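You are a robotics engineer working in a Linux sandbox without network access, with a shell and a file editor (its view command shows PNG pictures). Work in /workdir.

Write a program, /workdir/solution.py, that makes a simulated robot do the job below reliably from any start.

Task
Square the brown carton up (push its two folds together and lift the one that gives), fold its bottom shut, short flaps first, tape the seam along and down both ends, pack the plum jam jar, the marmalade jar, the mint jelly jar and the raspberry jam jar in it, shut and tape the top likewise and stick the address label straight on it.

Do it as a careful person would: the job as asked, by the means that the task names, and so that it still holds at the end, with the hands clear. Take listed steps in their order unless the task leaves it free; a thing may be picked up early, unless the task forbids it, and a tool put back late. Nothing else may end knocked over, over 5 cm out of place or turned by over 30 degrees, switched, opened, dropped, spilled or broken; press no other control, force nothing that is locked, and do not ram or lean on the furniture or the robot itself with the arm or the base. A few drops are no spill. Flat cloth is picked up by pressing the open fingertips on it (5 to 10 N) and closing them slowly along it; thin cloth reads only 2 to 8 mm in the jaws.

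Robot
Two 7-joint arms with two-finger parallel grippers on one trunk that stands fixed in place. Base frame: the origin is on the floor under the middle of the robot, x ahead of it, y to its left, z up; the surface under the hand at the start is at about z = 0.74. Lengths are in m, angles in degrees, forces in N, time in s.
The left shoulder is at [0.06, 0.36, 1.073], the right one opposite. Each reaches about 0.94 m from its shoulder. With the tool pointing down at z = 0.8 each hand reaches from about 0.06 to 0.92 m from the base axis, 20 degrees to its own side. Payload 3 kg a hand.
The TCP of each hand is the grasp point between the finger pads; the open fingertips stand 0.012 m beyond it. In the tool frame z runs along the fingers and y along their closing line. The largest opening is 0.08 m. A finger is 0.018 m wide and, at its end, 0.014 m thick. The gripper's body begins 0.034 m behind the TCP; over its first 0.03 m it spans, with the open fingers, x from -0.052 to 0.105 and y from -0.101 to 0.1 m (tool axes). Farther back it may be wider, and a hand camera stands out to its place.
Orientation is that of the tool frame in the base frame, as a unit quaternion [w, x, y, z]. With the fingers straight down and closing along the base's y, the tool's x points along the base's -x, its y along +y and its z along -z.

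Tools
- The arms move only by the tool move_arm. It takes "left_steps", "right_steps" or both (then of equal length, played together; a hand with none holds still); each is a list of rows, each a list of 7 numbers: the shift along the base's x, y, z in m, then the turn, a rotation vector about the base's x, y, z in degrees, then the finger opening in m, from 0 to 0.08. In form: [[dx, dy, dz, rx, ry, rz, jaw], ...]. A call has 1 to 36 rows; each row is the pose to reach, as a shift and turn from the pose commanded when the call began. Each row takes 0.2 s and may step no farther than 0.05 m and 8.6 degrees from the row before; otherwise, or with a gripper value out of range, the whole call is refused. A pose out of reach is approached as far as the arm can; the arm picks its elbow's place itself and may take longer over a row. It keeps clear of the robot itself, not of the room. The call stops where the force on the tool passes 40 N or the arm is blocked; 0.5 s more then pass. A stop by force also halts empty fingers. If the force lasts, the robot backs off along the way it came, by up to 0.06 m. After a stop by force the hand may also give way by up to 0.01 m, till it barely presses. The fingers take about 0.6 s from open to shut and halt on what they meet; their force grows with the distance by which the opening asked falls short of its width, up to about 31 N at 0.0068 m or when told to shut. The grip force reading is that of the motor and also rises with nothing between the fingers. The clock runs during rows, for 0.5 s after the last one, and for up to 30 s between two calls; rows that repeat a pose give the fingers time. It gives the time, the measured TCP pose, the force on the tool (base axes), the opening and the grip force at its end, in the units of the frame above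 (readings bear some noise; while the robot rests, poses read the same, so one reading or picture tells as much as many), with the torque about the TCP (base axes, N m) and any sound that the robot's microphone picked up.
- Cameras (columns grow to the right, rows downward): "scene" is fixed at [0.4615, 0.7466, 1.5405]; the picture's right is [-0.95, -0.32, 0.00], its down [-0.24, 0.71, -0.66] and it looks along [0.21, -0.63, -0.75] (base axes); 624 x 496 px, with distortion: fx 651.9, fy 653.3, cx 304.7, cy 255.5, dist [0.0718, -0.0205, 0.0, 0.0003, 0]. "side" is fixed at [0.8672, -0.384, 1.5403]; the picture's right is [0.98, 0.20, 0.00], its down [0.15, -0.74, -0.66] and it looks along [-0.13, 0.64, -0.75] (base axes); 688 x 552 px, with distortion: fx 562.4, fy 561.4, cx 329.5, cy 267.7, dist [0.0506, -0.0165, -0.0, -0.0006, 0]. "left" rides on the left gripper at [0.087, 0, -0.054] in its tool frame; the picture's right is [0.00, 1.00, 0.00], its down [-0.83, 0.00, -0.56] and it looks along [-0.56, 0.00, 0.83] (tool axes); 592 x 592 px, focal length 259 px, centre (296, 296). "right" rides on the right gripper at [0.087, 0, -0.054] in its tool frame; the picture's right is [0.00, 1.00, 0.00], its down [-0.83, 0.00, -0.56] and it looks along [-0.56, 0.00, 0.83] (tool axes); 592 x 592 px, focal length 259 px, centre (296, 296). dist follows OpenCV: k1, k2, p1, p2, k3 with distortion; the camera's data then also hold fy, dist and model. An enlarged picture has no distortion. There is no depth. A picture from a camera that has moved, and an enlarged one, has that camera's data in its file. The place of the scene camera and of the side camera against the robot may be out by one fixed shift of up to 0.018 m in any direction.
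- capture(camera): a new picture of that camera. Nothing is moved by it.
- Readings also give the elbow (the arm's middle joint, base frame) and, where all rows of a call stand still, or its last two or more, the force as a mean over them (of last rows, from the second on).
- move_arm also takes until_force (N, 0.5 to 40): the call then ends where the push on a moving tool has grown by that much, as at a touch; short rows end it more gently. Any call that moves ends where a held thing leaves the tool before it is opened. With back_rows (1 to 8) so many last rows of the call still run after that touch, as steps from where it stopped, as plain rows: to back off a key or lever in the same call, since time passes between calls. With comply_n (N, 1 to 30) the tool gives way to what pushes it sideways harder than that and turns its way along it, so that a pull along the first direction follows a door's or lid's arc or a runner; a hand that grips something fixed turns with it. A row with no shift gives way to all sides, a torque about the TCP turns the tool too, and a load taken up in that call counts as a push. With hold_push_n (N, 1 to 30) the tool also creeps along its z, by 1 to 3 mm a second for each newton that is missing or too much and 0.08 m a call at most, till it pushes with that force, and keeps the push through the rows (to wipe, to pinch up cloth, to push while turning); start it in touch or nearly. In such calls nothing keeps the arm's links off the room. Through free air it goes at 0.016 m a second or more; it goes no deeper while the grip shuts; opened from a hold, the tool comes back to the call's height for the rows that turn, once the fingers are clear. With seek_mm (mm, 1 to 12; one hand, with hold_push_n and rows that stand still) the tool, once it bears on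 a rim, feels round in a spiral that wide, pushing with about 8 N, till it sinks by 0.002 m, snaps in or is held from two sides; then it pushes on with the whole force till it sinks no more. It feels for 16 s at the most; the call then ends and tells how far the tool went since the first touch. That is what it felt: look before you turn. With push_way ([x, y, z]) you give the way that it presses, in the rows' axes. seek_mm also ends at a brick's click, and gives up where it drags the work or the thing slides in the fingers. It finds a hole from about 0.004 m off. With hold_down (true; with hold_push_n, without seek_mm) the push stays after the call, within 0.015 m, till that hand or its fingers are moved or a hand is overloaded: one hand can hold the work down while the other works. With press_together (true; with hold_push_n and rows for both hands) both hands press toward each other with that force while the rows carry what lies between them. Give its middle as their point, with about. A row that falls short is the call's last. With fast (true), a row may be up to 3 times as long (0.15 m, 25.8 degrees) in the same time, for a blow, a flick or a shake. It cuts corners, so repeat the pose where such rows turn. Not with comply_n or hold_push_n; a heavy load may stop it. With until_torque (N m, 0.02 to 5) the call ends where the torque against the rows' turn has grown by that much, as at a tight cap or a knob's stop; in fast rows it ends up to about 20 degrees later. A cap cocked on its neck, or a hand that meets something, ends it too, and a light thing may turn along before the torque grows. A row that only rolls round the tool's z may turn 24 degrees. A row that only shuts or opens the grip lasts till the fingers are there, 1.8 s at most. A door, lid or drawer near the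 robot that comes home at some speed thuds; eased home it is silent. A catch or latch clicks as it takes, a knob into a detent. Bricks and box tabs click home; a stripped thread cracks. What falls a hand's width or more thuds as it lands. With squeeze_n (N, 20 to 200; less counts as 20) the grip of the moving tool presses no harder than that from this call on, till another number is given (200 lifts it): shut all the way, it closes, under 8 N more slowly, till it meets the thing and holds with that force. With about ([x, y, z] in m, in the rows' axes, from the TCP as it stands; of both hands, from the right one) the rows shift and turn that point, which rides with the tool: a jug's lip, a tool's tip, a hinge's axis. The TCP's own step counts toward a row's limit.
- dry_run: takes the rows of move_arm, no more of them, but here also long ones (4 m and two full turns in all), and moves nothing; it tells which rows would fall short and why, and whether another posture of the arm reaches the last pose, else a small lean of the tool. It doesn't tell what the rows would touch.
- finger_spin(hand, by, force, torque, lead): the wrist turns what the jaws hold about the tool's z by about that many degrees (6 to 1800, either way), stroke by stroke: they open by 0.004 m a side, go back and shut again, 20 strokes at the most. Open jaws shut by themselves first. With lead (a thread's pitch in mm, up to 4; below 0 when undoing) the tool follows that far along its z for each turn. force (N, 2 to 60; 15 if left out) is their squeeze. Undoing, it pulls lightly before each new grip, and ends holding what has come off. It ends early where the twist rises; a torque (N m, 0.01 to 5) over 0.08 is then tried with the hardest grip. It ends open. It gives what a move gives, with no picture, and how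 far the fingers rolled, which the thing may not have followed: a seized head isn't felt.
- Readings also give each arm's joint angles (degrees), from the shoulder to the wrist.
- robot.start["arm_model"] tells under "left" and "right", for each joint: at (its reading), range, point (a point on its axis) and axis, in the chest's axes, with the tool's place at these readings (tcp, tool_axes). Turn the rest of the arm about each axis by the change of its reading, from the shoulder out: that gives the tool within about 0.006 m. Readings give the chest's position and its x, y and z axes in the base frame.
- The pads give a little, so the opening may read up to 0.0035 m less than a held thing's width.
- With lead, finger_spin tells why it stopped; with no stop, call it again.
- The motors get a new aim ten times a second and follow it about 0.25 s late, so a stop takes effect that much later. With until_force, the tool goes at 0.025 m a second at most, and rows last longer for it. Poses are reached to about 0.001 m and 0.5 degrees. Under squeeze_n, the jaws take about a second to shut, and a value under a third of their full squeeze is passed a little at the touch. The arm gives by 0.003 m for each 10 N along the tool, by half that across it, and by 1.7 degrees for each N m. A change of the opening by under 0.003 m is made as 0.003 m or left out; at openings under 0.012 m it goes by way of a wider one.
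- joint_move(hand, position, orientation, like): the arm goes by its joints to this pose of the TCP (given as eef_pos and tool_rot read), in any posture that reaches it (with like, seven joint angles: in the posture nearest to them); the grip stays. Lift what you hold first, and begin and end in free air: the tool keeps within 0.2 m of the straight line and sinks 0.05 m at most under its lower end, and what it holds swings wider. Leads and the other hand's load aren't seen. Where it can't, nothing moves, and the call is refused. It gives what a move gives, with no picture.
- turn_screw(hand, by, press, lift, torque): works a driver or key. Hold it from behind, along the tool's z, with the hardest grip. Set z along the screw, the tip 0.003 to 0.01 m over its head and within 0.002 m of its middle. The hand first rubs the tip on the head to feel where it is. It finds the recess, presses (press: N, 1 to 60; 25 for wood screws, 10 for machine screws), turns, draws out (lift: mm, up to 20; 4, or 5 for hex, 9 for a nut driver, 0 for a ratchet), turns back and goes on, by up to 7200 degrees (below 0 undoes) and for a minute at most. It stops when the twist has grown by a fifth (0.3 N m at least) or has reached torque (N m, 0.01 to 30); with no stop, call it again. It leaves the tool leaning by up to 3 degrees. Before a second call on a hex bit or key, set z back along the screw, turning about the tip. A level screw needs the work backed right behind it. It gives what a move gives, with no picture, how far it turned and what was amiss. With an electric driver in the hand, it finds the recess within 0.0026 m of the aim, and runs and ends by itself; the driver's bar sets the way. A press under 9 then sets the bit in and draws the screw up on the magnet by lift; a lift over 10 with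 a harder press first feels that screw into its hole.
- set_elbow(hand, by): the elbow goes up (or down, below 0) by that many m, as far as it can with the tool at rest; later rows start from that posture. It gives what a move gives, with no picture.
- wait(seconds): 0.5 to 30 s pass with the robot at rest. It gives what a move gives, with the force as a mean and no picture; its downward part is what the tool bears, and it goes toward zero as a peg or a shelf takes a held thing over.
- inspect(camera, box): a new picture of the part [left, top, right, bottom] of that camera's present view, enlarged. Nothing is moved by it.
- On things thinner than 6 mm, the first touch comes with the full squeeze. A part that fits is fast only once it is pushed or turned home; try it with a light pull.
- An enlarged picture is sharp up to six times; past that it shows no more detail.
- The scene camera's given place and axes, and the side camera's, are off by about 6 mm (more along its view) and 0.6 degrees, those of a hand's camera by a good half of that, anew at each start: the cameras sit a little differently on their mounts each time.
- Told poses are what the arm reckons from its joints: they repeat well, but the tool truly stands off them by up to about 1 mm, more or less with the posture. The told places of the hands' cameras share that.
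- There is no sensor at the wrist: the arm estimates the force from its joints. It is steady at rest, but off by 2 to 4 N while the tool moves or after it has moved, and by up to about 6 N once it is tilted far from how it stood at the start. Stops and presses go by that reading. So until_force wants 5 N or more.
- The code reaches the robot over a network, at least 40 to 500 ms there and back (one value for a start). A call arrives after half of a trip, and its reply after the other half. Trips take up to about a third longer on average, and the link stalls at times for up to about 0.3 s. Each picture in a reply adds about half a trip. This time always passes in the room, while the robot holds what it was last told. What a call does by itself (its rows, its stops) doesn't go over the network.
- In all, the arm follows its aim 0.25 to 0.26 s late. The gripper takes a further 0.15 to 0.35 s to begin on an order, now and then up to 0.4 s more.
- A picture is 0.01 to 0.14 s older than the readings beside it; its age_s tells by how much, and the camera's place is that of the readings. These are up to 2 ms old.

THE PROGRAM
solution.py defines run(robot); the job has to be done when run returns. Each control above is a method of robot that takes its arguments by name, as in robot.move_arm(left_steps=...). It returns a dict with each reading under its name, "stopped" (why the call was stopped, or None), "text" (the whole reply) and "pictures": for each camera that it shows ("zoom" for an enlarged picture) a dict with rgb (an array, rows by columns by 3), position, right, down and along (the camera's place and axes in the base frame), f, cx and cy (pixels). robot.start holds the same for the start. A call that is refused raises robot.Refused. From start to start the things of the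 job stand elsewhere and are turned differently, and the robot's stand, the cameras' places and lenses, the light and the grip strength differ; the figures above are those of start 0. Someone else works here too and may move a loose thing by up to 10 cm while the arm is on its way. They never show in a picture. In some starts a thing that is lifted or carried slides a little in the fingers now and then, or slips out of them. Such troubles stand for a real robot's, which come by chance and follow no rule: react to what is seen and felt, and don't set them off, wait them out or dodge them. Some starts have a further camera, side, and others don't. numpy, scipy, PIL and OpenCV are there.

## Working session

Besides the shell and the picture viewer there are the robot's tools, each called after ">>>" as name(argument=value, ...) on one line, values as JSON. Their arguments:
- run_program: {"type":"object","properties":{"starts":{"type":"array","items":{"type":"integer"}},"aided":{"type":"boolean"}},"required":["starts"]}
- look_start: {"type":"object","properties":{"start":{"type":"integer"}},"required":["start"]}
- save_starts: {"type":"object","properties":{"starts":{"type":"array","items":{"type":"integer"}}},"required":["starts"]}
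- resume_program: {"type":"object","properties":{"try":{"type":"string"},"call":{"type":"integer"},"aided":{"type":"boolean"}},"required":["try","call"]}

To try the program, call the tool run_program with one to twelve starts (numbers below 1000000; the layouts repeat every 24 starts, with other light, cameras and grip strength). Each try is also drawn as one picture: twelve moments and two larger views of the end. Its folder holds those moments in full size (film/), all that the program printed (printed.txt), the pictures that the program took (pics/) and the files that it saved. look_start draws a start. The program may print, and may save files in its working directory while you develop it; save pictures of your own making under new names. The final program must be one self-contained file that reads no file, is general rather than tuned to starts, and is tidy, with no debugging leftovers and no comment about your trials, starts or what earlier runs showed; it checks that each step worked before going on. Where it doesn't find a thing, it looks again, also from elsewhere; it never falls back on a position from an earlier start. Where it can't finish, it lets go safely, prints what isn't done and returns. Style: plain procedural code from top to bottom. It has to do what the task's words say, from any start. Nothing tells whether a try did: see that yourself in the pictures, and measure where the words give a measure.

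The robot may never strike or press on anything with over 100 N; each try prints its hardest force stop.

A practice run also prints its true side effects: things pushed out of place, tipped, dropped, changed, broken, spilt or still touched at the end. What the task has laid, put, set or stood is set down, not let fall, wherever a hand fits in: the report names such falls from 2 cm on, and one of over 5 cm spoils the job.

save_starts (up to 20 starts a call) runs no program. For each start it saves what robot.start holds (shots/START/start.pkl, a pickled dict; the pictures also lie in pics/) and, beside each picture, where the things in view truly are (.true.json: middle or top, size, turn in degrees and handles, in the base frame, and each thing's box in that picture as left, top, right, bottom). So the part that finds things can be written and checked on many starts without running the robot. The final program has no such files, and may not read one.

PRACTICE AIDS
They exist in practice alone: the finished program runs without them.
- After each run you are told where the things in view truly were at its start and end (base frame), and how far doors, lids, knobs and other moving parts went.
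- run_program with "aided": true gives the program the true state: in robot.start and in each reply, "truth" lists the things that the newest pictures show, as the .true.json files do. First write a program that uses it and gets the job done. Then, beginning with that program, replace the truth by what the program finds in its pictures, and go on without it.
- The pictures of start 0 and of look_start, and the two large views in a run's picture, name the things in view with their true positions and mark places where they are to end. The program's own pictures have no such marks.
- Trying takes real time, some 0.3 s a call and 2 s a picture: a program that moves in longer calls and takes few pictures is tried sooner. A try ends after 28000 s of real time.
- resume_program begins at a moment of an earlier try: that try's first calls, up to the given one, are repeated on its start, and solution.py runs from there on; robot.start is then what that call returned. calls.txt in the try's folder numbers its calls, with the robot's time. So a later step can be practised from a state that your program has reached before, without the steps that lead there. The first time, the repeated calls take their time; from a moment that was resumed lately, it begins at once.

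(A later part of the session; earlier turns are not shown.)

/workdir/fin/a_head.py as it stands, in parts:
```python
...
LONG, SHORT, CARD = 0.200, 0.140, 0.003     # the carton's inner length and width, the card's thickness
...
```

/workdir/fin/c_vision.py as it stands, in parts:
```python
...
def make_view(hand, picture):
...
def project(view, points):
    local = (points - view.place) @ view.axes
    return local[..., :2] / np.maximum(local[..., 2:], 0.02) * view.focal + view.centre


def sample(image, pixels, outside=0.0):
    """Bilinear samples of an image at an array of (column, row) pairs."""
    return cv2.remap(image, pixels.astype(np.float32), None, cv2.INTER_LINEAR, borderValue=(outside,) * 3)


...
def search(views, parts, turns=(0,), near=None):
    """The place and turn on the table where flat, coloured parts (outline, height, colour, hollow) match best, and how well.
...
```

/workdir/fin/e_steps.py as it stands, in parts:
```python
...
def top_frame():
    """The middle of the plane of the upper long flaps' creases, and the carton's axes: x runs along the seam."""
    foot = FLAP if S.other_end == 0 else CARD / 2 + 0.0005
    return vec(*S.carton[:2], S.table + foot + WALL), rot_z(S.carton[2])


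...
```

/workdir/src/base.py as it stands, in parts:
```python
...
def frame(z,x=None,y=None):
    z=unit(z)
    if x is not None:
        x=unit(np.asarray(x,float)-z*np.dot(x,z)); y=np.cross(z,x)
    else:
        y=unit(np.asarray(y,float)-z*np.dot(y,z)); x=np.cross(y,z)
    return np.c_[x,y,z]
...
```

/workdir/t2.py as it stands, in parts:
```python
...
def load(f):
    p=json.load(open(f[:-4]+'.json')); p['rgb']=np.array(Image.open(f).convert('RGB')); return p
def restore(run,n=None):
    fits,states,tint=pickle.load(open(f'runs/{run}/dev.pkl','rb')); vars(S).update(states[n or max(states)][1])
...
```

```bash
cd /workdir; sed -n 328,385p fin/e_steps.py; cat fin/f_run.py
```

```text
        travel({"right": (gun_grip(before, 0.14)[0], rot_z(before[2]) @ endways(-1, 10), 0.05)}, CAMERA_NEAR)
        place = see_gun([look("right")])
        S.places["tape gun"] = find("tape gun", see_gun, ["right"]) if place is None else place
        if place is not None and np.linalg.norm(place[:2] - before[:2]) < 0.02:
            return place
    raise Failed("the tape gun cannot be made out")


def grip_gun():
    place = look_at_gun()
    if S.gun_home is None:
        S.gun_home = place
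    move(right=[gun_grip(place, 0.06, 0.05), slowly(gun_grip(place, 0, 0.05), 0.015)])
    set_jaws("right", 0)
    if not 0.018 < opening("right") < 0.026:
        raise Failed("the tape gun's handle was missed")
    S.holding = "tape gun"


def check_gun():
    """The handle has to fill the middle of the hand camera's picture."""
    if np.median(look("right").colours[40:120, 280:312, 0]) < 0.6:
        raise Failed("the tape gun has slid in the fingers")


def gun_low(start, end):
    """The way from one pose to another that keeps the gun's lowest point just above the table."""
    spin = turn_between(start[1], end[1])
    way = []
    for share in np.linspace(0, 1, 2 + int(np.linalg.norm(spin) / 7.8)):
        point = start[0] + share * (end[0] - start[0])
        axes = Rotation.from_rotvec(share * spin, degrees=True).as_matrix() @ start[1]
        way.append((vec(*point[:2], S.table + 0.025 + np.abs(axes @ rot_y(-GUN_TILT))[2] @ (0.195, 0.05, 0.029)), axes))
    return way


def release_gun():
    set_jaws("right", 0.05)
    S.holding, S.places["tape gun"] = None, S.gun_home


def put_gun_back(way):
    """Go on from a way to where the gun was found, and lay it down."""
    home = gun_grip(S.gun_home)
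    move(right=[*way, *gun_low(way[-1], home), slowly(home)], hold=1)
    release_gun()


def lay_gun_aside():
    """Lay down a gun that may hang askew in the fingers: lower it till it touches, then draw its handle back and down."""
    point = position("right") + 0.025 * unit(position("right") - top_frame()[0])
    height = max(point[2] - S.table, 0.06)
    move(right=[(point,), (vec(point[0], min(point[1], S.carton[1] - 0.2), point[2]),), gun_grip(S.gun_home, height)],
         step=0.02, exact=False)
    move(right=gun_grip(S.gun_home), until_force=7)
    point, back = position("right"), rot_z(S.gun_home[2]) @ -X
    rest = point[2] - gun_grip(S.gun_home)[0][2]
    move(right=[(point + rest * (away * back - down * Z),) for away, down in ((0.4, 0.17), (0.6, 0.45), (0.6, 1))], step=0.012)
# ---------------------------------------------------------------- the job

ATTEMPTS = 6


def prepare():
    survey()
    slide_carton()
    feel_table()
    calibrate()


def let_go():
    """Put down whatever is held, free the fingers and take the hands away."""
    if S.holding == "tape gun":
        lay_gun_aside()
    elif S.holding in JARS:
        put_jar_back()
    S.holding = None
    move(*((None, None, min(max(opening(hand) + 0.01, 0.03), 0.08)) for hand in HANDS), hold=2)
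    move(*((position(hand) - 0.04 * orientation(hand)[:, 2],) for hand in HANDS), step=0.015, exact=False)
    withdraw(*HANDS)


STEPS = (
    ("finding the things", prepare),
    ("squaring the carton up", square_up),
    ("folding the bottom shut", shut_flaps),
    ("taping the bottom", tape_seam),
    ("turning the carton over", turn_over),
    ("packing the jars", pack),
    ("folding the top shut", shut_flaps),
    ("taping the top", tape_seam),
    ("sticking the label on", stick_label),
)


def begin(robot):
    S.robot, S.reading, S.holding = robot, robot.start, None
    S.aim = {hand: (position(hand), orientation(hand), min(opening(hand), 0.08)) for hand in HANDS}
    S.tint = {hand: white_balance(robot.start["pictures"][hand]) for hand in HANDS}
    S.mount = {hand: np.zeros(6) for hand in HANDS}
    S.table, S.edge = 0.74, 0.54    # first guesses; both are measured
    S.attitude, S.other_end = "lying", 0
    S.strips, S.gun_home, S.gun_slide = 0, None, 0.0


def succeeds(name, step):
    """Do a step; after a mishap let go, look at the carton again and take the step up from how things then are."""
    for attempt in range(ATTEMPTS):
        try:
            if attempt:
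                let_go()
                if step is not prepare:
                    find_carton()
            step()
            return True
        except Failed as failure:
            print(f"Trouble while {name}: {failure}.")
    return False


def work(steps):
    for number, (name, step) in enumerate(steps):
        if not succeeds(name, step):
            print("Not done:", ", ".join(left for left, _ in steps[number:]))
            break
    try:
        let_go()
        park(*HANDS)
    except Failed as failure:
        print(f"Trouble while taking the hands away: {failure}.")


def run(robot):
    begin(robot)
    work(STEPS)
```

```bash
cd /workdir; cat fin/c_vision.py fin/d_find.py
```

```text
# ---------------------------------------------------------------- pictures and model fitting

CLEAR_ROWS = 372    # below this row of a hand camera's picture the hand sees itself


def log_colours(rgb):
    """Per pixel: log(R/G), log(B/G) and log(G)."""
    red, green, blue = np.log(rgb.astype(np.float32) + 8).transpose(2, 0, 1)
    return np.dstack([red - green, blue - green, green])


def white_balance(picture):
    """The colour cast of a hand camera, read off the white body of its own gripper."""
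    return np.median(log_colours(picture["rgb"][560:, 200:400]), axis=(0, 1)) * (1, 1, 0)


def make_view(hand, picture):
    rgb = cv2.GaussianBlur(picture["rgb"][:CLEAR_ROWS], (0, 0), 0.7)
    colours = log_colours(rgb) - S.tint[hand].astype(np.float32)
    colours[..., 2] -= np.median(colours[..., 2])
    view = SimpleNamespace(
        hand=hand, rgb=rgb.astype(np.float32), colours=colours,
        told_place=np.array(picture["position"]), focal=picture["f"], centre=vec(picture["cx"], picture["cy"]) - 0.5,
        told_axes=np.column_stack([picture["right"], picture["down"], picture["along"]]))
    mount_camera(view, S.mount[hand])
    return view


def mount_camera(view, mount):
    """Correct the told pose of a view by the camera's shift and turn on its mount."""
    view.place = view.told_place + view.told_axes @ mount[:3]
    view.axes = view.told_axes @ Rotation.from_rotvec(mount[3:], degrees=True).as_matrix()


def project(view, points):
    local = (points - view.place) @ view.axes
    return local[..., :2] / np.maximum(local[..., 2:], 0.02) * view.focal + view.centre


def sample(image, pixels, outside=0.0):
    """Bilinear samples of an image at an array of (column, row) pairs."""
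    return cv2.remap(image, pixels.astype(np.float32), None, cv2.INTER_LINEAR, borderValue=(outside,) * 3)


def in_picture(view, pixels, margin=0):
    rows, columns = view.rgb.shape[:2]
    return np.all((pixels >= margin) & (pixels <= vec(columns, rows) - 1 - margin), axis=-1)


def likeness(view, name):
    """How much each pixel looks like the named colour, from 0 to 1."""
    red, blue, spread, darkest, brightest = COLOURS[name]
    light = view.colours[..., 2]
    distance = ((view.colours[..., 0] - red) ** 2 + (view.colours[..., 1] - blue) ** 2
                + (light - np.clip(light, darkest, brightest)) ** 2)
    return (1 / (1 + (distance / (1.5 * spread) ** 2) ** 2)).astype(np.float32)


def silhouette(view, pieces):
    """The mask that a list of convex pieces covers in a view."""
    mask = np.zeros(view.rgb.shape[:2], np.uint8)
    for piece in project(view, pieces):
        hull = cv2.convexHull(np.clip(piece * 16, -30000, 30000).astype(np.int32))
        cv2.fillConvexPoly(mask, hull, 1, shift=4)
    return mask


def fit_region(views, model, start, steps, colour, cost=0.0):
    """Shift a model's parameters, in ever smaller steps, till it covers as much of a colour and as little else as it can.

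    cost: the pixels that a parameter has to gain for each unit that it moves.
    """
    gains = [2 * likeness(view, colour) - 1 for view in views]

    def score(values):
        pieces = model(values)
        covered = sum(cv2.sumElems(gain * silhouette(view, pieces))[0] for view, gain in zip(views, gains))
        return covered - np.sum(cost * np.abs(values - start))

    best = start = np.array(start, float)
    best_score = score(start)
    for scale in (1, 0.5, 0.25, 0.12):
        for _ in range(8):
            before = best_score
            for change in np.diag(steps)[np.flatnonzero(steps)] * scale:
                for trial in (best + change, best - change):
                    trial_score = score(trial)
                    if trial_score > best_score:
                        best, best_score = trial, trial_score
                        break
            if best_score == before:
                break
    return best


def outline(view, pieces):
    """Points along the silhouette: weights on the pieces' corners, and the outward normal in the picture."""
    corners = project(view, pieces)
    count = corners.shape[1]
    weights, normals = [], []
    for number, piece in enumerate(corners):
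        hull = cv2.convexHull(piece.astype(np.float32), returnPoints=False).ravel()
        for a, b in zip(hull, np.roll(hull, -1)):
            along = piece[b] - piece[a]
            length = np.linalg.norm(along)
            if length < 2:
                continue
            samples = int(np.clip(length / 5, 1, 60))
            share = (np.arange(samples) + 0.5) / samples
            weight = np.zeros((samples, corners.size // 2))
            weight[:, number * count + a], weight[:, number * count + b] = 1 - share, share
            weights.append(weight)
            normals.append(np.tile(vec(along[1], -along[0]) / length, (samples, 1)))
    weights, normals = np.vstack(weights), np.vstack(normals)
    pixels = weights @ corners.reshape(-1, 2)
    covered = sample(silhouette(view, pieces).astype(np.float32), (pixels + 2.5 * normals)[None])[0] > 0.2
    keep = ~covered & in_picture(view, pixels, 4)
    return weights[keep], normals[keep], pixels[keep]


def find_edges(view, match, pixels, normals, reach):
    """Along each normal, where the matching colour ends (in pixels from the given point), and how clearly."""
    offsets = np.arange(-reach - 2, reach + 2.1, 0.5)
    line = pixels[:, None] + offsets[:, None] * normals[:, None]
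    rgb, inside = sample(view.rgb, line), sample(match, line)
    change = np.linalg.norm(rgb[:, 5:-3] - rgb[:, 3:-5], axis=2) / (rgb[:, 4:-4].sum(axis=2) + 100)
    ends = np.clip(inside[:, :-8] - inside[:, 8:], 0, 1)
    offsets = offsets[4:-4]
    rows = np.arange(len(pixels))
    peak = np.argmax(ends * np.sqrt(change) / (1 + (offsets / reach) ** 2), axis=1)
    near = np.abs(offsets - offsets[peak, None]) <= 1.5
    weight = near * change ** 3 + 1e-12
    return (weight @ offsets) / weight.sum(axis=1), ends[rows, peak]


def fit_edges(views, model, start, spread, colour, reaches=(8, 5, 3, 3)):
    """Fit a model's outline to the edges of a colour; gives the parameters and the share of the outline that was found.

    model(values, view) gives the pieces. spread says how far each parameter is expected to be off; 0 keeps it fixed.
    """
    start, spread = np.array(start, float), np.array(spread, float)
    values, free = start.copy(), np.flatnonzero(spread)
    matches = [likeness(view, colour) for view in views]
    for reach in reaches:
        slopes, gaps, clarity = [], [], []
        for view, match in zip(views, matches):
            weights, normals, pixels = outline(view, model(values, view))
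            if len(pixels) == 0:
                continue
            gap, clear = find_edges(view, match, pixels, normals, reach)
            slope = []
            for change in np.diag(spread)[free]:
                pieces = model(values + 0.02 * change, view)
                moved = weights @ project(view, pieces).reshape(-1, 2)
                slope.append(np.sum((moved - pixels) * normals, axis=1) / 0.02)
            slopes.append(np.column_stack(slope))
            gaps.append(gap)
            clarity.append(clear)
        if not gaps:
            return values, 0.0
        slopes, gaps, clarity = np.vstack(slopes), np.concatenate(gaps), np.concatenate(clarity)
        step, off = np.zeros(len(free)), (values - start)[free] / spread[free]
        for tolerance in (reach, reach / 2, reach / 4):
            weight = clarity * (clarity > 0.25) / (1 + ((gaps - slopes @ step) / tolerance) ** 2) / 4
            step = np.linalg.solve(slopes.T * weight @ slopes + np.eye(len(free)), slopes.T * weight @ gaps - off)
        values[free] += step * spread[free]
    return values, np.mean((clarity > 0.25) & (np.abs(gaps - slopes @ step) < 1.5))


def search(views, parts, turns=(0,), near=None):
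    """The place and turn on the table where flat, coloured parts (outline, height, colour, hollow) match best, and how well.

    With near, only places within 0.12 m of that one count.
    """
    cell, half = 0.004, 70
    xs, ys = np.arange(0.42, 1.0, cell), np.arange(-0.62, 0.66, cell)
    allowed = 1 if near is None else np.hypot(xs[:, None] - near[0], ys - near[1]) < 0.12
    maps = []
    for _, height, colour, _ in parts:
        grid = np.stack(np.broadcast_arrays(xs[:, None], ys, S.table + height), axis=-1)
        maps.append(np.max([sample(likeness(view, colour), project(view, grid)) for view in views], axis=0))
    best = (0.0, 0.0, 0.0, 0.0)
    for turn in turns:
        score = allowed
        for (shape, _, _, hollow), plan in zip(parts, maps):
            kernel = np.zeros((2 * half + 1, 2 * half + 1), np.uint8)
            polygon = np.int32(16 * ((shape @ rot_z(turn)[:2, :2].T)[:, ::-1] / cell + half))
            if hollow:
                cv2.polylines(kernel, [polygon], True, 1, shift=4)
            else:
                cv2.fillPoly(kernel, [polygon], 1, shift=4)
            score = score * cv2.filter2D(plan, -1, kernel / np.float32(kernel.sum()), borderType=cv2.BORDER_CONSTANT)
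        i, j = np.unravel_index(np.argmax(score), score.shape)
        best = max(best, (float(score[i, j]), xs[i], ys[j], turn))
    return vec(*best[1:]), best[0]


def circle(radius):
    angles = np.arange(0, 360, 15)
    return radius * np.column_stack([cos(angles), sin(angles)])


def rectangle(x0, x1, y0, y1):
    return np.array([[x0, y0], [x1, y0], [x1, y1], [x0, y1]])


def place_shape(shape, x, y, turn, z):
    return np.column_stack([shape, np.zeros(len(shape))]) @ rot_z(turn).T + (x, y, z)


# ---------------------------------------------------------------- the carton's shape

def carton_pieces(attitude, values, other_end=0.0):
    """The carton's walls and flaps as boxes of eight corners.

    attitude: "lying" on a long wall, "standing" with its tube upright, or "on end" on a short wall.
    values: x, y, turn, the angle between the walls, and how far the far, near, left and right flaps are folded in.
    other_end: how far the four flaps of the tube's other end are folded in.
    """
    x, y, turn, angle = values[:4]
    along, across, tube = {
        "lying": (-Y, vec(0, -cos(angle), sin(angle)), -X),
        "standing": (X, vec(cos(angle), sin(angle), 0), Z),
        "on end": (vec(0, cos(angle), sin(angle)), Y, -X),
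    }[attitude]
    walls = ((LONG * along, SHORT * across, INSET), (-LONG * along, SHORT * across, INSET),
             (SHORT * across, LONG * along, 0), (-SHORT * across, LONG * along, 0))
    boxes = []
    for (offset, width, inset), fold in zip(walls, values[4:8]):
        side = unit(width)
        out = unit(offset - side * (offset @ side))
        half = WALL / 2 - inset
        boxes.append((offset / 2 - half * tube, width, 2 * half * tube, CARD * out))
        for end, bend in ((1, fold), (-1, other_end)):
            thickness = CARD * (cos(bend) * out + end * sin(bend) * tube)
            boxes.append(((offset + CARD * out - thickness) / 2 + end * half * tube, width - 2 * FLAP_GAP * side,
                          FLAP * (end * cos(bend) * tube - sin(bend) * out), thickness))
    shares = np.array([(1, a, b, c) for a in (-0.5, 0.5) for b in (0, 1) for c in (0, 1)])
    pieces = shares @ np.array(boxes)
    if attitude == "lying":
        pieces = pieces + SHORT / 2 * across
    return pieces @ rot_z(turn).T + (x, y, S.table - pieces[..., 2].min())


# ---------------------------------------------------------------- finding the things

def look(hand):
    return make_view(hand, S.robot.capture(camera=hand)["pictures"][hand])


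def overviews(hands=HANDS):
    """Pictures of the table from above, taken from another place each time that more are asked for."""
    for x, y, z in ((0.04, 0.24, 0.36), (0.12, 0.36, 0.34), (0.0, 0.17, 0.44)):
        withdraw(*hands)
        travel({hand: (vec(S.edge + x, SIDE[hand] * y, S.table + z), DOWN, 0.08) for hand in hands}, CAMERA_NEAR)
        yield [look(hand) for hand in hands]


def see_edge(views):
    """How far ahead the table begins."""
    xs, ys = np.arange(0.35, 0.75, 0.002), np.arange(-0.5, 0.5, 0.01)
    grid = np.stack(np.broadcast_arrays(xs[:, None], ys, S.table), axis=-1)
    plan = np.max([sample(likeness(view, "table"), project(view, grid)) for view in views], axis=0).mean(axis=1)
    rise = plan[6:] - plan[:-6]
    return xs[np.argmax(rise) + 3] if rise.max() > 0.3 else None


def see_flat_carton(views):
    half = WALL / 2 + FLAP
    place, score = search(views, [(rectangle(-half, half, -LONG / 2 - SHORT, LONG / 2), 0.01, "card", False)],
                          range(-60, 61, 5))
    return vec(*place, FLAT_ANGLE, 0, 0, 0, 0) if score > 0.8 else None


def see_jar(views, name, floor=0.0, near=None):
    """The middle of a jar that stands on the table, or so much higher."""
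    height = floor + JAR_HEIGHT
    place, score = search(views, [(circle(LID_SPOT - 0.004), height, name, False),
                                  (circle(LID_SPOT + 0.003), height, "gold", True)], near=near)
    if score < 0.3:
        return None

    def model(values, view):
        return place_shape(circle(LID_SPOT), *values, 0, S.table + height)[None]

    place, found = fit_edges(views, model, place[:2], [0.005, 0.005], name)
    return place if found > 0.6 else None


def see_gun(views):
    """The middle of the tape gun's roll, and the gun's turn."""
    handle = rectangle(*HANDLE_ENDS, *HANDLE_SIDES)
    place, score = search(views, [(circle(HUB_RADIUS - 0.004), ROLL_TOP, "red", False),
                                  (circle(ROLL_RADIUS - 0.008), ROLL_TOP, "roll", True),
                                  (handle, HANDLE_TOP, "red", False)], range(-90, 91, 3))
    if score < 0.3:
        return None

    def model(values, view):
        bar = np.vstack([place_shape(handle, *values, S.table + z) for z in (HANDLE_TOP, HANDLE_TOP - 0.028)])
        return np.stack([place_shape(circle(HUB_RADIUS), *values, S.table + ROLL_TOP), np.tile(bar, (3, 1))])

    place, found = fit_edges(views, model, place, [0.005, 0.005, 3], "red")
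    return place if found > 0.55 else None


def fit_label(views, place, z):
    def model(values, view):
        return place_shape(rectangle(-LABEL_LENGTH / 2, LABEL_LENGTH / 2, -LABEL_WIDTH / 2, LABEL_WIDTH / 2), *values, z)[None]

    place, found = fit_edges(views, model, place, [0.005, 0.005, 5], "paper")
    return place if found > 0.55 else None


def see_label(views):
    """The middle of the label on its feeder, and its turn; its x runs from the free end to the feeder."""
    x, y = LABEL_LENGTH / 2, LABEL_WIDTH / 2
    place, score = search(views, [(rectangle(-x, x, -y, y), FEEDER_HEIGHT, "paper", False),
                                  (rectangle(x + 0.004, x + 0.02, -y, y), FEEDER_HEIGHT, "feeder", False),
                                  (rectangle(0, x, y + 0.003, y + 0.011), FEEDER_HEIGHT, "feeder", False),
                                  (rectangle(0, x, -y - 0.011, -y - 0.003), FEEDER_HEIGHT, "feeder", False)],
                          range(-90, 91, 5))
    return fit_label(views, place, S.table + FEEDER_HEIGHT) if score > 0.15 else None


def find(name, see, hands=HANDS):
    """Look for a thing from one place after another."""
    for views in overviews(hands):
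        place = see(views)
        if place is not None:
            return place
    raise Failed(f"the {name} is nowhere to be seen")


def survey():
    """Find everything that the job needs."""
    seekers = {"table's edge": see_edge, "carton": see_flat_carton, "tape gun": see_gun, "label": see_label}
    seekers.update({name: lambda views, name=name: see_jar(views, name) for name in JARS})
    S.places = {}
    for views in overviews():
        for name in seekers.keys() - S.places.keys():
            place = seekers[name](views)
            if place is not None:
                S.places[name] = place
        if len(S.places) == len(seekers):
            S.edge, S.carton = S.places.pop("table's edge"), S.places.pop("carton")
            return
    raise Failed("not found: " + ", ".join(sorted(seekers.keys() - S.places.keys())))


def side_views(x, y, rise=0.0):
    """A picture of a place from each side."""
    withdraw(*HANDS)
    travel({hand: (vec(x, y + side * 0.19, S.table + 0.36 + rise), sideways(side, 18), 0.08)
            for hand, side in SIDE.items()}, CAMERA_OUT)
    return [look(hand) for hand in HANDS]


def fit_carton(views, guess):
    """The carton's parameters near a guess, and the share of its outline that was found."""
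    def model(values, view=None):
        return carton_pieces(S.attitude, values, S.other_end)

    loose = np.ones(4) if S.attitude == "standing" else np.zeros(4)
    values = fit_region(views, model, guess, [0.02, 0.02, 8, 0, 0, 0, 0, 0], "card")
    values = fit_region(views, model, values, [0.008, 0.008, 4, 8, *(40 * loose)], "card", vec(0, 0, 0, 0, 4, 4, 4, 4))
    return fit_edges(views, model, values, [0.005, 0.005, 3, 3, *(6 + 4 * loose)], "card")


def find_carton():
    """Measure the carton afresh, starting from how it is expected to be."""
    for shift, rise in ((0, 0), (0, 0.05), (-0.06, 0.08)):
        x, y = S.carton[:2]
        views = side_views(min(x, S.edge + 0.14) + shift, y - (0.06 if S.attitude == "lying" else 0), rise)
        values, found = fit_carton(views, S.carton)
        if found > 0.6:
            S.carton = values
            return views
        S.carton[:2] = values[:2]
    raise Failed("the carton does not look as it should")


def calibrate():
    """Work out how each camera sits on its hand, from pictures of the flat carton with the hand turned several ways."""
    def model(values, view):
        first = 8 + 6 * HANDS.index(view.hand)
        mount_camera(view, values[first:first + 6])
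        return carton_pieces("lying", values)[3:9]

    for _ in range(3):
        views = find_carton()
        x, y = S.carton[0], S.carton[1] - 0.07
        for ahead, height, turn, posture in ((0.07, 0.27, -165, CAMERA_FAR), (0.0, 0.25, -60, CAMERA_OUT),
                                             (0.0, 0.30, 15, CAMERA_NEAR)):
            travel({hand: (vec(x + ahead, y + side * 0.17, S.table + height), rot_z(side * turn) @ DOWN)
                    for hand, side in SIDE.items()}, posture)
            views += [look(hand) for hand in HANDS]
        values, found = fit_edges(views, model, [*S.carton[:3], FLAT_ANGLE, 0, 0, 0, 0, *np.zeros(12)],
                                  [0.01, 0.01, 5, 0, 0, 0, 0, 0] + 2 * [0.003, 0.003, 0.003, 0.3, 0.3, 0.3],
                                  "card", (8, 5, 3, 3, 3))
        if found > 0.8:
            S.mount = {"left": values[8:14], "right": values[14:]}
            S.carton = values[:8]
            return
    raise Failed("the pictures of the flat carton do not agree")
```

```bash
cd /workdir; cat dev.py; cat lg.sh; cat build.py; cat t2.py | head -60
```

```text
# ======== development layer
import pickle, sys, copy
np.set_printoptions(precision=3, suppress=True, linewidth=160)
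D = SimpleNamespace(truth={}, last={}, n=0, views=[], log=open("log.txt", "w"), fits=[], states={}, pics=0, step=0)
def L(*a, loud=False):
    s = f"[{D.n} {S.reading['time_s']:.0f}s] " + " ".join(map(str, a)); D.log.write(s + "\n"); D.log.flush()
    if loud or LOUD: print(s)
class Spy:
    def __init__(s, r): s.r = r; s.Refused = r.Refused; s.start = r.start
    def __getattr__(s, n):
        def f(**k):
            if D.n not in D.states: snapshot(D.step)
            try: r = getattr(s.r, n)(**k)
            except s.r.Refused as e: D.n += 1; L("REFUSED", n, str(e)[:150], loud=True); raise
            D.n += 1
            if r.get("truth"):
                for t in r["truth"]:
                    o = D.truth.get(t["name"])
                    if o and "centre" in t and "centre" in o and ("jar" in t["name"] or "gun" in t["name"] or t["name"] in("brown carton","address label")) and np.linalg.norm(np.subtract(t["centre"], o["centre"])) > 0.015: L("   moved", t["name"], o["centre"], o.get("yaw"), "->", t["centre"], t.get("yaw"), t.get("tilt"))
                    D.truth[t["name"]] = t
                D.last.update({t["name"]: t for t in r["truth"]})
            if n in ("move_arm", "joint_move"):
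                D.last = {t["name"]: t for t in r.get("truth") or []}
                fr = sys._getframe(1)
                while fr.f_code.co_name in ("move", "move_hand", "move_both", "set_jaws", "swing", "travel", "both", "withdraw", "park"): fr = fr.f_back
                extra = [l[:170] for l in r["text"].split("\n") if not l.startswith(("time_s", "left_", "right_", "chest", "left joints", "right joints"))]
                hs = [h for h in HANDS if h + "_steps" in k or k.get("hand") == h]
                L(f"{fr.f_code.co_name}:{fr.f_lineno}", *[f"{h[0]}{np.array(r[h+'_eef_pos'])} F{np.round(r[h+'_force']).astype(int)} w{r[h+'_width']:.4f}" + (f" g{r[h+'_finger_force']:.0f}" if r[h+'_finger_force'] > 5 else "") + (f" q{np.round(r[h+'_joint angles']).astype(int)}" if n == "joint_move" else "") for h in hs], *extra)
                for l in extra:
                    if "out of reach" in l or ("stopped" in l and "as was asked" not in l): print(f"[{D.n}] {fr.f_code.co_name}:{fr.f_lineno}", l.replace(", approached as far as the arm can", "")[:140])
            return r
        return f
_look, _fit_carton, _calibrate, _feel, _see_gun, _see_jar, _see_label, _fit_label = look, fit_carton, calibrate, feel_table, see_gun, see_jar, see_label, fit_label
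def true_carton():
    t = D.last.get("brown carton"); s = ""
    if t:
        c = np.array(t["centre"]); s = f"T{c} y{t['yaw']} t{t['tilt']} "
        i = D.last.get("brown carton inside")
        if i: s += f"in{i['top']} "
    return s + " ".join("".join(w[0] for w in n.split()[2:]) + f"={t['now']:.0f}" for n, t in sorted(D.last.items()) if "now" in t and "carton" in n)
def fit_carton(views, guess):
    v, q = _fit_carton(views, guess)
    D.fits.append(dict(n=D.n, attitude=S.attitude, other=S.other_end, guess=np.array(guess), fit=v.copy(), q=q, truth=dict(D.last), pics=[w.pic for w in views], hands=[w.hand for w in views], mount=dict(S.mount), table=S.table))
    L("FIT", S.attitude, v[:2], v[2:].round(0), round(q, 2), true_carton()); return v, q
def look(hand):
    v = _look(hand); D.pics += 1; v.pic = D.n; return v
def calibrate(): _calibrate(); L("CAL", S.mount, S.table, S.edge)
def see_gun(v):
    p = _see_gun(v); t = D.truth.get("red tape gun")
    L("GUN", p, t and p is not None and ((rot_z(-t["yaw"]) @ (vec(*p[:2], 0) - t["centre"]))[:2] * 1000).round(1), t and t["yaw"]); return p
def see_jar(v, n, *a):
    p = _see_jar(v, n, *a); t = D.truth.get(n); L("JAR", n, p, t and (t["centre"], t["tilt"])); return p
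def fit_label(*a):
    p = _fit_label(*a); t = D.truth.get("address label"); L("LABEL", p, t and (t["centre"], t["yaw"] + 90, t["tilt"])); return p
_succeeds, _tape_shows = succeeds, tape_shows
def succeeds(name, step):
    D.step = [n for n, _ in STEPS].index(name); snapshot(D.step); L("=====", name); return _succeeds(name, step)
def tape_shows(view, spots):
    origin, frame = top_frame()
    points = np.array([[(x, y, z) for y in np.linspace(-0.06, 0.06, 21)] for x, z in spots])
    colours = sample(view.colours, project(view, origin + points @ frame.T)); o = colours[..., 0] - colours[..., 1]
    r = _tape_shows(view, spots); L("TAPE", r, (np.median(o[:, 8:13], axis=1) - np.minimum(o[:, :3].mean(axis=1), o[:, -3:].mean(axis=1))).round(2), "slide", round(S.gun_slide, 4)); return r
def snapshot(name):
    D.states[D.n] = (name, copy.deepcopy({k: v for k, v in vars(S).items() if k not in ("robot", "reading")}))
def run(robot):
    spy = Spy(robot); steps = STEPS
    if RESUME:
        D.n, k, state = RESUME[0], RESUME[1], pickle.loads(bytes.fromhex(RESUME[2]))
        S.strips, S.gun_home, S.gun_slide = 0, None, 0.0
        vars(S).update(state); S.robot = spy; S.reading = robot.start if "left_eef_pos" in robot.start else robot.wait(seconds=0.5); steps = STEPS[k:]
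    else: begin(spy)
    def wrap(name, f):
        pass
    steps = [s for s in steps if [n for n, _ in STEPS].index(s[0]) < UPTO]
    try: experiment() if "experiment" in globals() else work(steps)
    finally:
        pickle.dump((D.fits, D.states, S.tint), open("dev.pkl", "wb")); L("END", loud=True)
def zoom(c, P, half):
    pic = S.robot.capture(camera=c)["pictures"][c]; v = np.array(P) - pic["position"]; z = v @ pic["along"]
    u, w, r = v @ pic["right"] / z * pic["f"] + pic["cx"], v @ pic["down"] / z * pic["f"] + pic["cy"], half / z * pic["f"]
    H, W = pic["rgb"].shape[:2]
    S.robot.inspect(camera=c, box=[int(max(0, u - r)), int(max(0, w - r)), int(min(W, u + r)), int(min(H, w + r))])
#!/bin/bash
# lg.sh [run number] [from] [to] : log lines of a run without 'moved'
R=$(ls -d /workdir/runs/${1}* | sort -V | tail -1); echo $R
awk -F'[][ ]' -v a=${2:-0} -v b=${3:-99999} '$2>=a && $2<=b' $R/log.txt | grep -v "   moved" | sed 's/, approached as far as the arm can//' | cut -c1-${W:-200}
"""build.py [final] [upto=N] [resume=RUN:CALL] [loud]"""
import sys,glob,pickle,py_compile
a=dict((x.split('=')+[1])[:2] for x in sys.argv[1:])
src=''.join(open(f).read() for f in sorted(glob.glob('/workdir/fin/*.py')))
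if 'final' not in a:
    res=None
    if 'resume' in a:
        r,n=a['resume'].split(':'); st=pickle.load(open(f'/workdir/runs/{r}/dev.pkl','rb'))[1]
        k,s=st[max(c for c in st if c<=int(n))]; res=(int(n),k,pickle.dumps(s).hex())
    src+=open('/workdir/dev.py').read()+f"\nLOUD={'loud' in a}\nUPTO={a.get('upto',99)}\nRESUME={res!r}\n"
    if 'extra' in a: src+=open(a['extra']).read()
open('/workdir/solution.py','w').write(src); py_compile.compile('/workdir/solution.py',doraise=True); print('built',src.count('\n'))
from vt import *
import glob
def load(f):
    p=json.load(open(f[:-4]+'.json')); p['rgb']=np.array(Image.open(f).convert('RGB')); return p
def restore(run,n=None):
    fits,states,tint=pickle.load(open(f'runs/{run}/dev.pkl','rb')); vars(S).update(states[n or max(states)][1])
exec(open('fin/e_steps.py').read())
if __name__=='__main__':
    restore('072_start0'); o,f=top_frame(); ims=[]
    for name,hand,end in (('187_right','right',1),('193_left','left',-1)):
        v=make_view(hand,load(f'runs/072_start0/pics/{name}.png'))
        ys,zs=np.arange(-0.08,0.08,0.0005),np.arange(0.005,-0.1,-0.0005)
        g=np.stack(np.broadcast_arrays(end*0.103,ys,zs[:,None]),-1)@f.T+o
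        ims.append(sample(v.rgb,project(v,g)).astype(np.uint8))
        c=sample(v.colours,project(v,g)); d=c[...,0]-c[...,1]
        print((d[:,136:184].mean(1)-(d[:,40:80].mean(1)+d[:,240:280].mean(1))/2)[10::10].round(2))
    sheet(ims,2,640,420)
```

```bash
cd /workdir; W=220 ./lg.sh 073_start18 105 240 | grep -v "^\[.*\] \(side_views\|find_carton\)" | head -150
```

```text
/workdir/runs/073_start18
[106 217s] drag_short:899 l[0.612 0.034 0.952] F[ 2 -2 -1] w0.0000 g24
[111 224s] FIT standing [0.651 0.051] [ -2.  87.  63.  63. -51. -51.] 0.95 T[0.656 0.123 0.859] y178.0 t90 in[0.654, 0.051, 0.901] bbf=-52 btf=1 bw=92 fbf=-51 ftf=1 lbf=66 lw=88 rbf=66 rw=88
[112 224s] fold_long:952 l[0.653 0.08  0.975] F[2 0 1] w0.0799 r[ 0.646 -0.119  1.019] F[-1  2  0] w0.0598
[113 227s] fold_long:953 l[0.653 0.081 0.915] F[ 3 -2  6] w0.0797
[114 228s] fold_long:954 r[ 0.647 -0.088  0.918] F[ 1  1 -1] w0.0598
[115 230s] fold_long:955 r[0.65  0.005 0.943] F[-1 -3  3] w0.0598
[116 235s] fold_long:956 l[0.652 0.111 1.024] F[ 1  0 -2] w0.0799
[117 236s] fold_long:957 r[0.65  0.017 0.923] F[-2 -1  9] w0.0598
[118 239s] fold_long:959 l[0.656 0.191 0.919] F[ 3 -1  3] w0.0600
[119 241s] fold_long:960 l[0.653 0.086 0.924] F[5 2 5] w0.0600
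[121 256s] fold_long:962 l[0.653 0.105 0.951] F[3 0 1] w0.0600 r[ 0.649 -0.003  0.951] F[ 1  1 -3] w0.0598
[126 264s] FIT standing [0.651 0.056] [-2. 87. 73. 74. 54. 54.] 0.93 T[0.656 0.128 0.859] y178.0 t90 in[0.654, 0.056, 0.901] bbf=53 btf=0 bw=93 fbf=52 ftf=1 lbf=89 lw=87 rbf=89 rw=87
[126 264s] ===== taping the bottom
[127 264s] lay_tape:1092 r[ 0.651 -0.199  1.1  ] F[ 2  2 -2] w0.0797
[128 267s] lay_tape:1092 r[ 0.462 -0.459  1.099] F[2 0 1] w0.0797
[129 270s] lay_tape:1093 l[0.597 0.088 1.051] F[ 2 -1  1] w0.0799 q[-65 -60  86 127  74  42 -17]
[130 274s] lay_tape:1094 l[0.596 0.057 1.012] F[1 0 0] w0.0499
[131 275s] lay_tape:1095 l[0.597 0.058 0.924] F[ 3 -3 17] w0.0290
[132 278s] look_at_gun:987 r[ 0.713 -0.306  0.909] F[ 0  2 -3] w0.0497
[133 281s] GUN [ 0.774 -0.27   9.97 ] [32.4 10.2] 10.0
[134 281s] grip_gun:999 r[ 0.707 -0.31   0.769] F[0 1 1] w0.0497
[135 284s] grip_gun:1000 r[ 0.707 -0.31   0.769] F[0 0 0] w0.0221 g32
[136 286s] tape_far_end:1066 r[0.82  0.048 0.96 ] F[ 0  0 -5] w0.0221 g32
[138 291s] tape_far_end:1069 r[0.791 0.051 1.112] F[ 0  2 -7] w0.0221 g32 heard: rip
[140 295s] tape_far_end:1073 r[0.78  0.051 1.103] F[1 0 5] w0.0221 g32 heard: rip
[141 297s] lay_tape:1098 r[0.685 0.054 1.103] F[ 3  2 18] w0.0221 g32 heard: rip, rip
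[142 300s] lay_tape:1099 l[0.653 0.11  0.924] F[ 1  0 13] w0.0598
[143 304s] tape_near_end:1079 r[0.418 0.064 1.004] F[-6  5 -4] w0.0228 g32 heard: rip, rip, rip, rip
[144 312s] tape_near_end:1079 r[0.42  0.064 0.983] F[-8  4 -5] w0.0230 g32
[145 314s] tape_near_end:1082 r[0.453 0.057 1.011] F[-10   3  -3] w0.0233 g32 heard: snap
[146 316s] put_gun_back:1031 r[ 0.707 -0.31   0.769] F[ 1  2 -3] w0.0221 g32
[147 321s] release_gun:1024 r[ 0.707 -0.31   0.769] F[1 1 0] w0.0499
[153 334s] FIT standing [0.655 0.058] [ 0. 87. 84. 83. 87. 81.] 0.91 T[0.657 0.129 0.859] y-180.0 t90 in[0.658, 0.057, 0.901] bbf=90 btf=1 bw=93 fbf=90 ftf=1 lbf=90 lw=87 rbf=90 rw=87
[154 334s] seam_taped:1120 l[0.462 0.461 1.1  ] F[ 1 -2  1] w0.0799
[155 337s] seam_taped:1121 r[0.52  0.057 0.998] F[0 2 0] w0.0799
[156 341s] TAPE False [0.54 0.51 0.45 0.42 0.39 0.39 0.36 0.33 0.   0.   0.45 0.44 0.49] slide -0.0005
[157 341s] lay_tape:1092 r[0.52  0.057 1.1  ] F[ 1  2 -2] w0.0799
[158 342s] lay_tape:1092 r[ 0.52  -0.199  1.1  ] F[ 1  2 -3] w0.0799
[159 344s] lay_tape:1092 r[ 0.461 -0.459  1.099] F[ 1 -1 -1] w0.0799
[160 346s] lay_tape:1093 l[0.601 0.087 1.052] F[ 0  0 -1] w0.0799 q[113  16 -86 132  -6  17  37]
[161 351s] lay_tape:1094 l[0.601 0.058 1.012] F[2 0 1] w0.0499
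[162 352s] lay_tape:1095 l[0.601 0.057 0.924] F[ 3  0 16] w0.0298
[163 355s] look_at_gun:987 r[ 0.706 -0.31   0.909] F[-1  0 -1] w0.0499
[164 358s] GUN [ 0.775 -0.27   9.977] [31.6  9.8] 10.0
[165 358s] grip_gun:999 r[ 0.708 -0.31   0.769] F[ 2  2 -1] w0.0499
[166 361s] grip_gun:1000 r[ 0.708 -0.309  0.769] F[1 1 0] w0.0221 g32
[167 363s] tape_far_end:1066 r[0.822 0.059 0.96 ] F[-1  2 -6] w0.0221 g32
[169 369s] tape_far_end:1069 r[0.795 0.058 1.113] F[ 0  2 -7] w0.0221 g32 heard: rip, rip
[171 373s] tape_far_end:1073 r[0.784 0.058 1.104] F[0 1 3] w0.0221 g32
[172 375s] lay_tape:1098 r[0.688 0.058 1.104] F[ 0  2 12] w0.0221 g32 heard: rip, rip
[173 377s] lay_tape:1099 l[0.654 0.112 0.924] F[ 0  0 17] w0.0600
[174 383s] tape_near_end:1079 r[0.42  0.056 1.004] F[-5  4 -5] w0.0228 g32 heard: rip, rip, rip, rip
[175 390s] tape_near_end:1079 r[0.423 0.056 0.983] F[-6  4 -5] w0.0233 g32
[176 392s] tape_near_end:1082 r[0.456 0.05  1.012] F[-12   1   0] w0.0233 g32 heard: snap
[177 394s] put_gun_back:1031 r[ 0.706 -0.31   0.769] F[ 0  3 -3] w0.0221 g32
[178 400s] release_gun:1024 r[ 0.706 -0.309  0.769] F[0 3 0] w0.0499
[184 412s] FIT standing [0.658 0.058] [ 2. 87. 90. 85. 86. 80.] 0.91 T[0.659 0.13  0.859] y-178.0 t90 in[0.661, 0.058, 0.901] bbf=90 btf=1 bw=93 fbf=90 ftf=1 lbf=90 lw=87 rbf=90 rw=87
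[185 412s] seam_taped:1120 l[0.462 0.461 1.1  ] F[ 1 -3  0] w0.0799
[186 416s] seam_taped:1121 r[0.523 0.056 0.998] F[0 2 0] w0.0799
[187 419s] TAPE False [0.55 0.51 0.45 0.42 0.4  0.39 0.35 0.33 0.   0.   0.49 0.48] slide 0.0008
[188 419s] lay_tape:1092 r[0.523 0.056 1.099] F[-1  2 -2] w0.0799
[189 421s] lay_tape:1092 r[ 0.523 -0.2    1.099] F[-1  2 -2] w0.0799
[190 422s] lay_tape:1092 r[ 0.462 -0.46   1.099] F[1 0 0] w0.0799 q[ -9 -25  -4 140  -2  65 -12]
[191 425s] lay_tape:1092 r[ 0.462 -0.46   1.1  ] F[1 0 0] w0.0799
[192 426s] lay_tape:1093 l[0.603 0.087 1.052] F[0 0 0] w0.0799 q[111  13 -84 131 -15  18  45]
[193 430s] lay_tape:1094 l[0.604 0.057 1.011] F[ 2 -1  0] w0.0499
[194 432s] lay_tape:1095 l[0.605 0.056 0.923] F[ 0  0 18] w0.0298
[195 434s] look_at_gun:987 r[ 0.708 -0.309  0.909] F[ 1  1 -2] w0.0499
[196 437s] GUN [ 0.775 -0.27   9.698] [31.8 10.4] 10.0
[197 437s] grip_gun:999 r[ 0.709 -0.309  0.77 ] F[-2  0 -1] w0.0499
[198 440s] grip_gun:1000 r[ 0.709 -0.309  0.769] F[-2  1 -1] w0.0221 g32
[199 441s] tape_far_end:1066 r[0.825 0.062 0.961] F[-2  1 -5] w0.0221 g32
[201 448s] tape_far_end:1069 r[0.799 0.062 1.113] F[ 0  2 -6] w0.0221 g32 heard: rip
[203 453s] tape_far_end:1073 r[0.788 0.062 1.103] F[0 1 4] w0.0221 g32 heard: rip
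[204 454s] lay_tape:1098 r[0.693 0.059 1.103] F[ 3  2 13] w0.0221 g33 heard: rip, rip
[205 457s] lay_tape:1099 l[0.657 0.112 0.923] F[-1 -1 15] w0.0600
[206 462s] tape_near_end:1079 r[0.425 0.053 1.004] F[-6  5 -5] w0.0230 g31 heard: rip, rip, rip
[207 471s] tape_near_end:1079 r[0.427 0.053 0.984] F[-7  3 -4] w0.0233 g32
[208 472s] tape_near_end:1082 r[0.46  0.049 1.012] F[-11   1  -1] w0.0235 g32 heard: snap
[209 474s] put_gun_back:1031 r[ 0.707 -0.309  0.769] F[ 0  2 -3] w0.0221 g32
[210 480s] release_gun:1024 r[ 0.707 -0.309  0.769] F[0 2 0] w0.0499
[216 491s] FIT standing [0.661 0.059] [ 3. 87. 90. 85. 80. 82.] 0.91 T[0.661 0.131 0.859] y-177.0 t90 in[0.664, 0.059, 0.901] bbf=90 btf=1 bw=93 fbf=90 ftf=1 lbf=90 lw=87 rbf=90 rw=87
[217 491s] seam_taped:1120 l[0.461 0.46  1.1  ] F[0 0 0] w0.0799
[218 495s] seam_taped:1121 r[0.527 0.053 0.999] F[ 1  2 -2] w0.0799
[219 498s] TAPE False [0.57 0.52 0.46 0.41 0.41 0.39 0.36 0.35 0.   0.   0.53 0.5 ] slide 0.0002
[220 498s] lay_tape:1092 r[0.527 0.053 1.101] F[ 0  2 -2] w0.0799
[221 499s] lay_tape:1092 r[ 0.526 -0.2    1.101] F[ 0  2 -2] w0.0799
[222 501s] lay_tape:1092 r[ 0.462 -0.46   1.1  ] F[ 2 -1 -1] w0.0799
[223 503s] lay_tape:1093 l[0.606 0.087 1.052] F[ 1  0 -1] w0.0799 q[113  25 -85 130  14  18  25]
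[224 507s] lay_tape:1094 l[0.607 0.056 1.011] F[0 0 1] w0.0499
[225 509s] lay_tape:1095 l[0.607 0.056 0.924] F[ 2 -1 16] w0.0300
[226 512s] look_at_gun:987 r[ 0.707 -0.309  0.909] F[0 0 1] w0.0499
[227 514s] GUN [ 0.776 -0.269 10.081] [31.7 10.9] 10.0
[228 514s] grip_gun:999 r[ 0.709 -0.308  0.77 ] F[ 0  3 -1] w0.0499
[229 517s] grip_gun:1000 r[ 0.709 -0.308  0.77 ] F[0 2 2] w0.0221 g32
[230 518s] tape_far_end:1066 r[0.83  0.026 0.96 ] F[ 0  2 -6] w0.0221 g32 right hand out of reach: row 24 (row 24: the arm is stretched; short by 0.041 m and 0.0 degrees)
[231 525s] lay_gun_aside:1039 r[0.83  0.026 0.961] F[ 0  2 -6] w0.0221 g32 right hand out of reach: row 1 (row 1: the arm is stretched; short by 0.012 m and 0.0 degrees)
[232 525s] lay_gun_aside:1041 r[ 0.813 -0.022  0.936] F[ 0 -1  0] w0.0221 g32 stopped in row 3 (right hand): the force on the tool changed by as much as was asked; the commanded pose now lies on the row's line, as far al
[233 529s] lay_gun_aside:1044 r[ 0.719 -0.035  0.87 ] F[-2  0  0] w0.0221 g32 stops so far: 1, the hardest at 54 N stopped in row 15 (right hand): the force on the tool passed its limit at 54 N (the readings are from aft
[234 532s] lay_gun_aside:1039 r[ 0.707 -0.308  0.892] F[ 2  2 -4] w0.0221 g32 stops so far: 1, the hardest at 54 N
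[235 537s] lay_gun_aside:1041 r[ 0.708 -0.309  0.772] F[0 0 0] w0.0221 g32 stops so far: 1, the hardest at 54 N
[236 542s] lay_gun_aside:1044 r[ 0.707 -0.308  0.772] F[-1  1  0] w0.0221 g32 stops so far: 1, the hardest at 54 N
[237 543s] release_gun:1024 r[ 0.706 -0.309  0.772] F[-1  1 -2] w0.0499 stops so far: 1, the hardest at 54 N
[238 546s] let_go:1400 l[0.607 0.055 0.924] F[2 1 4] w0.0396 r[ 0.706 -0.309  0.772] F[-1  1 -2] w0.0600 stops so far: 1, the hardest at 54 N
[239 547s] let_go:1401 l[0.584 0.055 0.956] F[ 1  0 -1] w0.0398 r[ 0.695 -0.31   0.811] F[-1  0 -3] w0.0600 stops so far: 1, the hardest at 54 N
[240 549s] let_go:1402 l[0.584 0.055 1.097] F[ 0  0 -1] w0.0398 r[ 0.694 -0.311  0.951] F[-1  1 -1] w0.0600 stops so far: 1, the hardest at 54 N
```

```bash
cd /workdir; cat > t3.py <<'E'
from t2 import *
import re
for run in ('073_start0','073_start18','073_start3','073_start9'):
    fits,states,tint=pickle.load(open(f'runs/{run}/dev.pkl','rb'))
    log=open(f'runs/{run}/log.txt').read()
    n=int(re.search(r'\[(\d+) \d+s\] TAPE',log).group(1))
    restore(run,max(k for k in states if k<n))
    f=[f for f in fits if f['n']<n][-1]
    for h,p in zip(f['hands'],f['pics']):
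        fn=glob.glob(f'runs/{run}/pics/{p:03d}_{h}.png')
        v=make_view(h,load(fn[0])); origin,frame=top_frame()
        points=np.array([[(x,y,CARD) for y in np.linspace(-0.06,0.06,21)] for x in np.linspace(-0.09,0.09,10)])
        c=sample(v.colours,project(v,origin+points@frame.T)); o=c[...,0]-c[...,1]
        print(run,h,(np.median(o[:,8:13],axis=1)-np.minimum(o[:,:3].mean(1),o[:,-3:].mean(1))).round(2))
E
python3 t3.py
```

```text
Traceback (most recent call last):
  File "/workdir/t3.py", line 11, in <module>
    v=make_view(h,load(fn[0])); origin,frame=top_frame()
                       ~~^^^
IndexError: list index out of range
```

```bash
cd /workdir; ls runs/073_start0/pics | tail -20; ls runs/073_start0/pics | wc -l; ls runs/073_start0; sed -n 140,152p runs/073_start0/calls.txt | cut -c1-150; du -sh runs; df -h /workdir | tail -1
```

```text
339_left.json
339_left.png
340_right.json
340_right.png
343_left.json
343_left.png
344_right.json
344_right.png
347_right.json
347_right.png
353_left.json
353_left.png
354_right.json
354_right.png
357_left.json
357_left.png
358_right.json
358_right.png
362_right.json
362_right.png
162
calls.txt
dev.pkl
film
film.png
log.txt
pics
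printed.txt
solution.py
140 329.9 s move_arm
141 332.1 s joint_move
142 335.4 s joint_move
143 336.9 s move_arm
144 337.1 s capture
145 337.3 s capture
146 340.8 s move_arm
147 344.1 s move_arm
148 344.2 s capture
149 345.6 s move_arm
150 347.4 s move_arm
151 349.5 s move_arm
152 352.9 s joint_move
994M	runs
/dev/vda        252G  2.6G   79G   4% /
```

```bash
cd /workdir; cat >> t2.py <<'E'
E
python3 - <<'E'
s=open('/workdir/t2.py').read()
s=s.replace("exec(open('fin/e_steps.py').read())","""def picfile(run,n):
    caps=[int(l.split()[0]) for l in open(f'runs/{run}/calls.txt') if l.split()[-1] in('capture','inspect') and l.split()[0].isdigit()]
    fs=sorted(f for f in glob.glob(f'runs/{run}/pics/*.png') if '/000_' not in f)
    return fs[caps.index(n)-len(caps)]
exec(open('fin/e_steps.py').read())""")
open('/workdir/t2.py','w').write(s)
s=open('/workdir/t3.py').read()
s=s.replace("fn=glob.glob(f'runs/{run}/pics/{p:03d}_{h}.png')","fn=[picfile(run,p)]; print(fn,end=' ')")
open('/workdir/t3.py','w').write(s)
E
python3 t3.py
```

```text
['runs/073_start0/pics/177_left.png'] 073_start0 left [0.42 0.42 0.42 0.43 0.43 0.38 0.35 0.34 0.36 0.39]
['runs/073_start0/pics/178_right.png'] 073_start0 right [0.67 0.58 0.52 0.49 0.45 0.39 0.36 0.33 0.34 0.34]
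['runs/073_start18/pics/185_left.png'] 073_start18 left [0.41 0.4  0.42 0.43 0.41 0.37 0.33 0.32 0.34 0.36]
['runs/073_start18/pics/186_right.png'] 073_start18 right [0.63 0.53 0.48 0.46 0.44 0.41 0.36 0.33 0.34 0.38]
['runs/073_start3/pics/173_left.png'] 073_start3 left [0.5  0.5  0.5  0.51 0.5  0.47 0.45 0.4  0.4  0.46]
['runs/073_start3/pics/174_right.png'] 073_start3 right [0.62 0.56 0.52 0.5  0.48 0.46 0.38 0.37 0.43 0.42]
['runs/073_start9/pics/198_left.png'] 073_start9 left [0.42 0.41 0.4  0.4  0.39 0.35 0.34 0.32 0.34 0.36]
['runs/073_start9/pics/199_right.png'] 073_start9 right [0.61 0.57 0.52 0.5  0.49 0.43 0.36 0.33 0.35 0.35]
```

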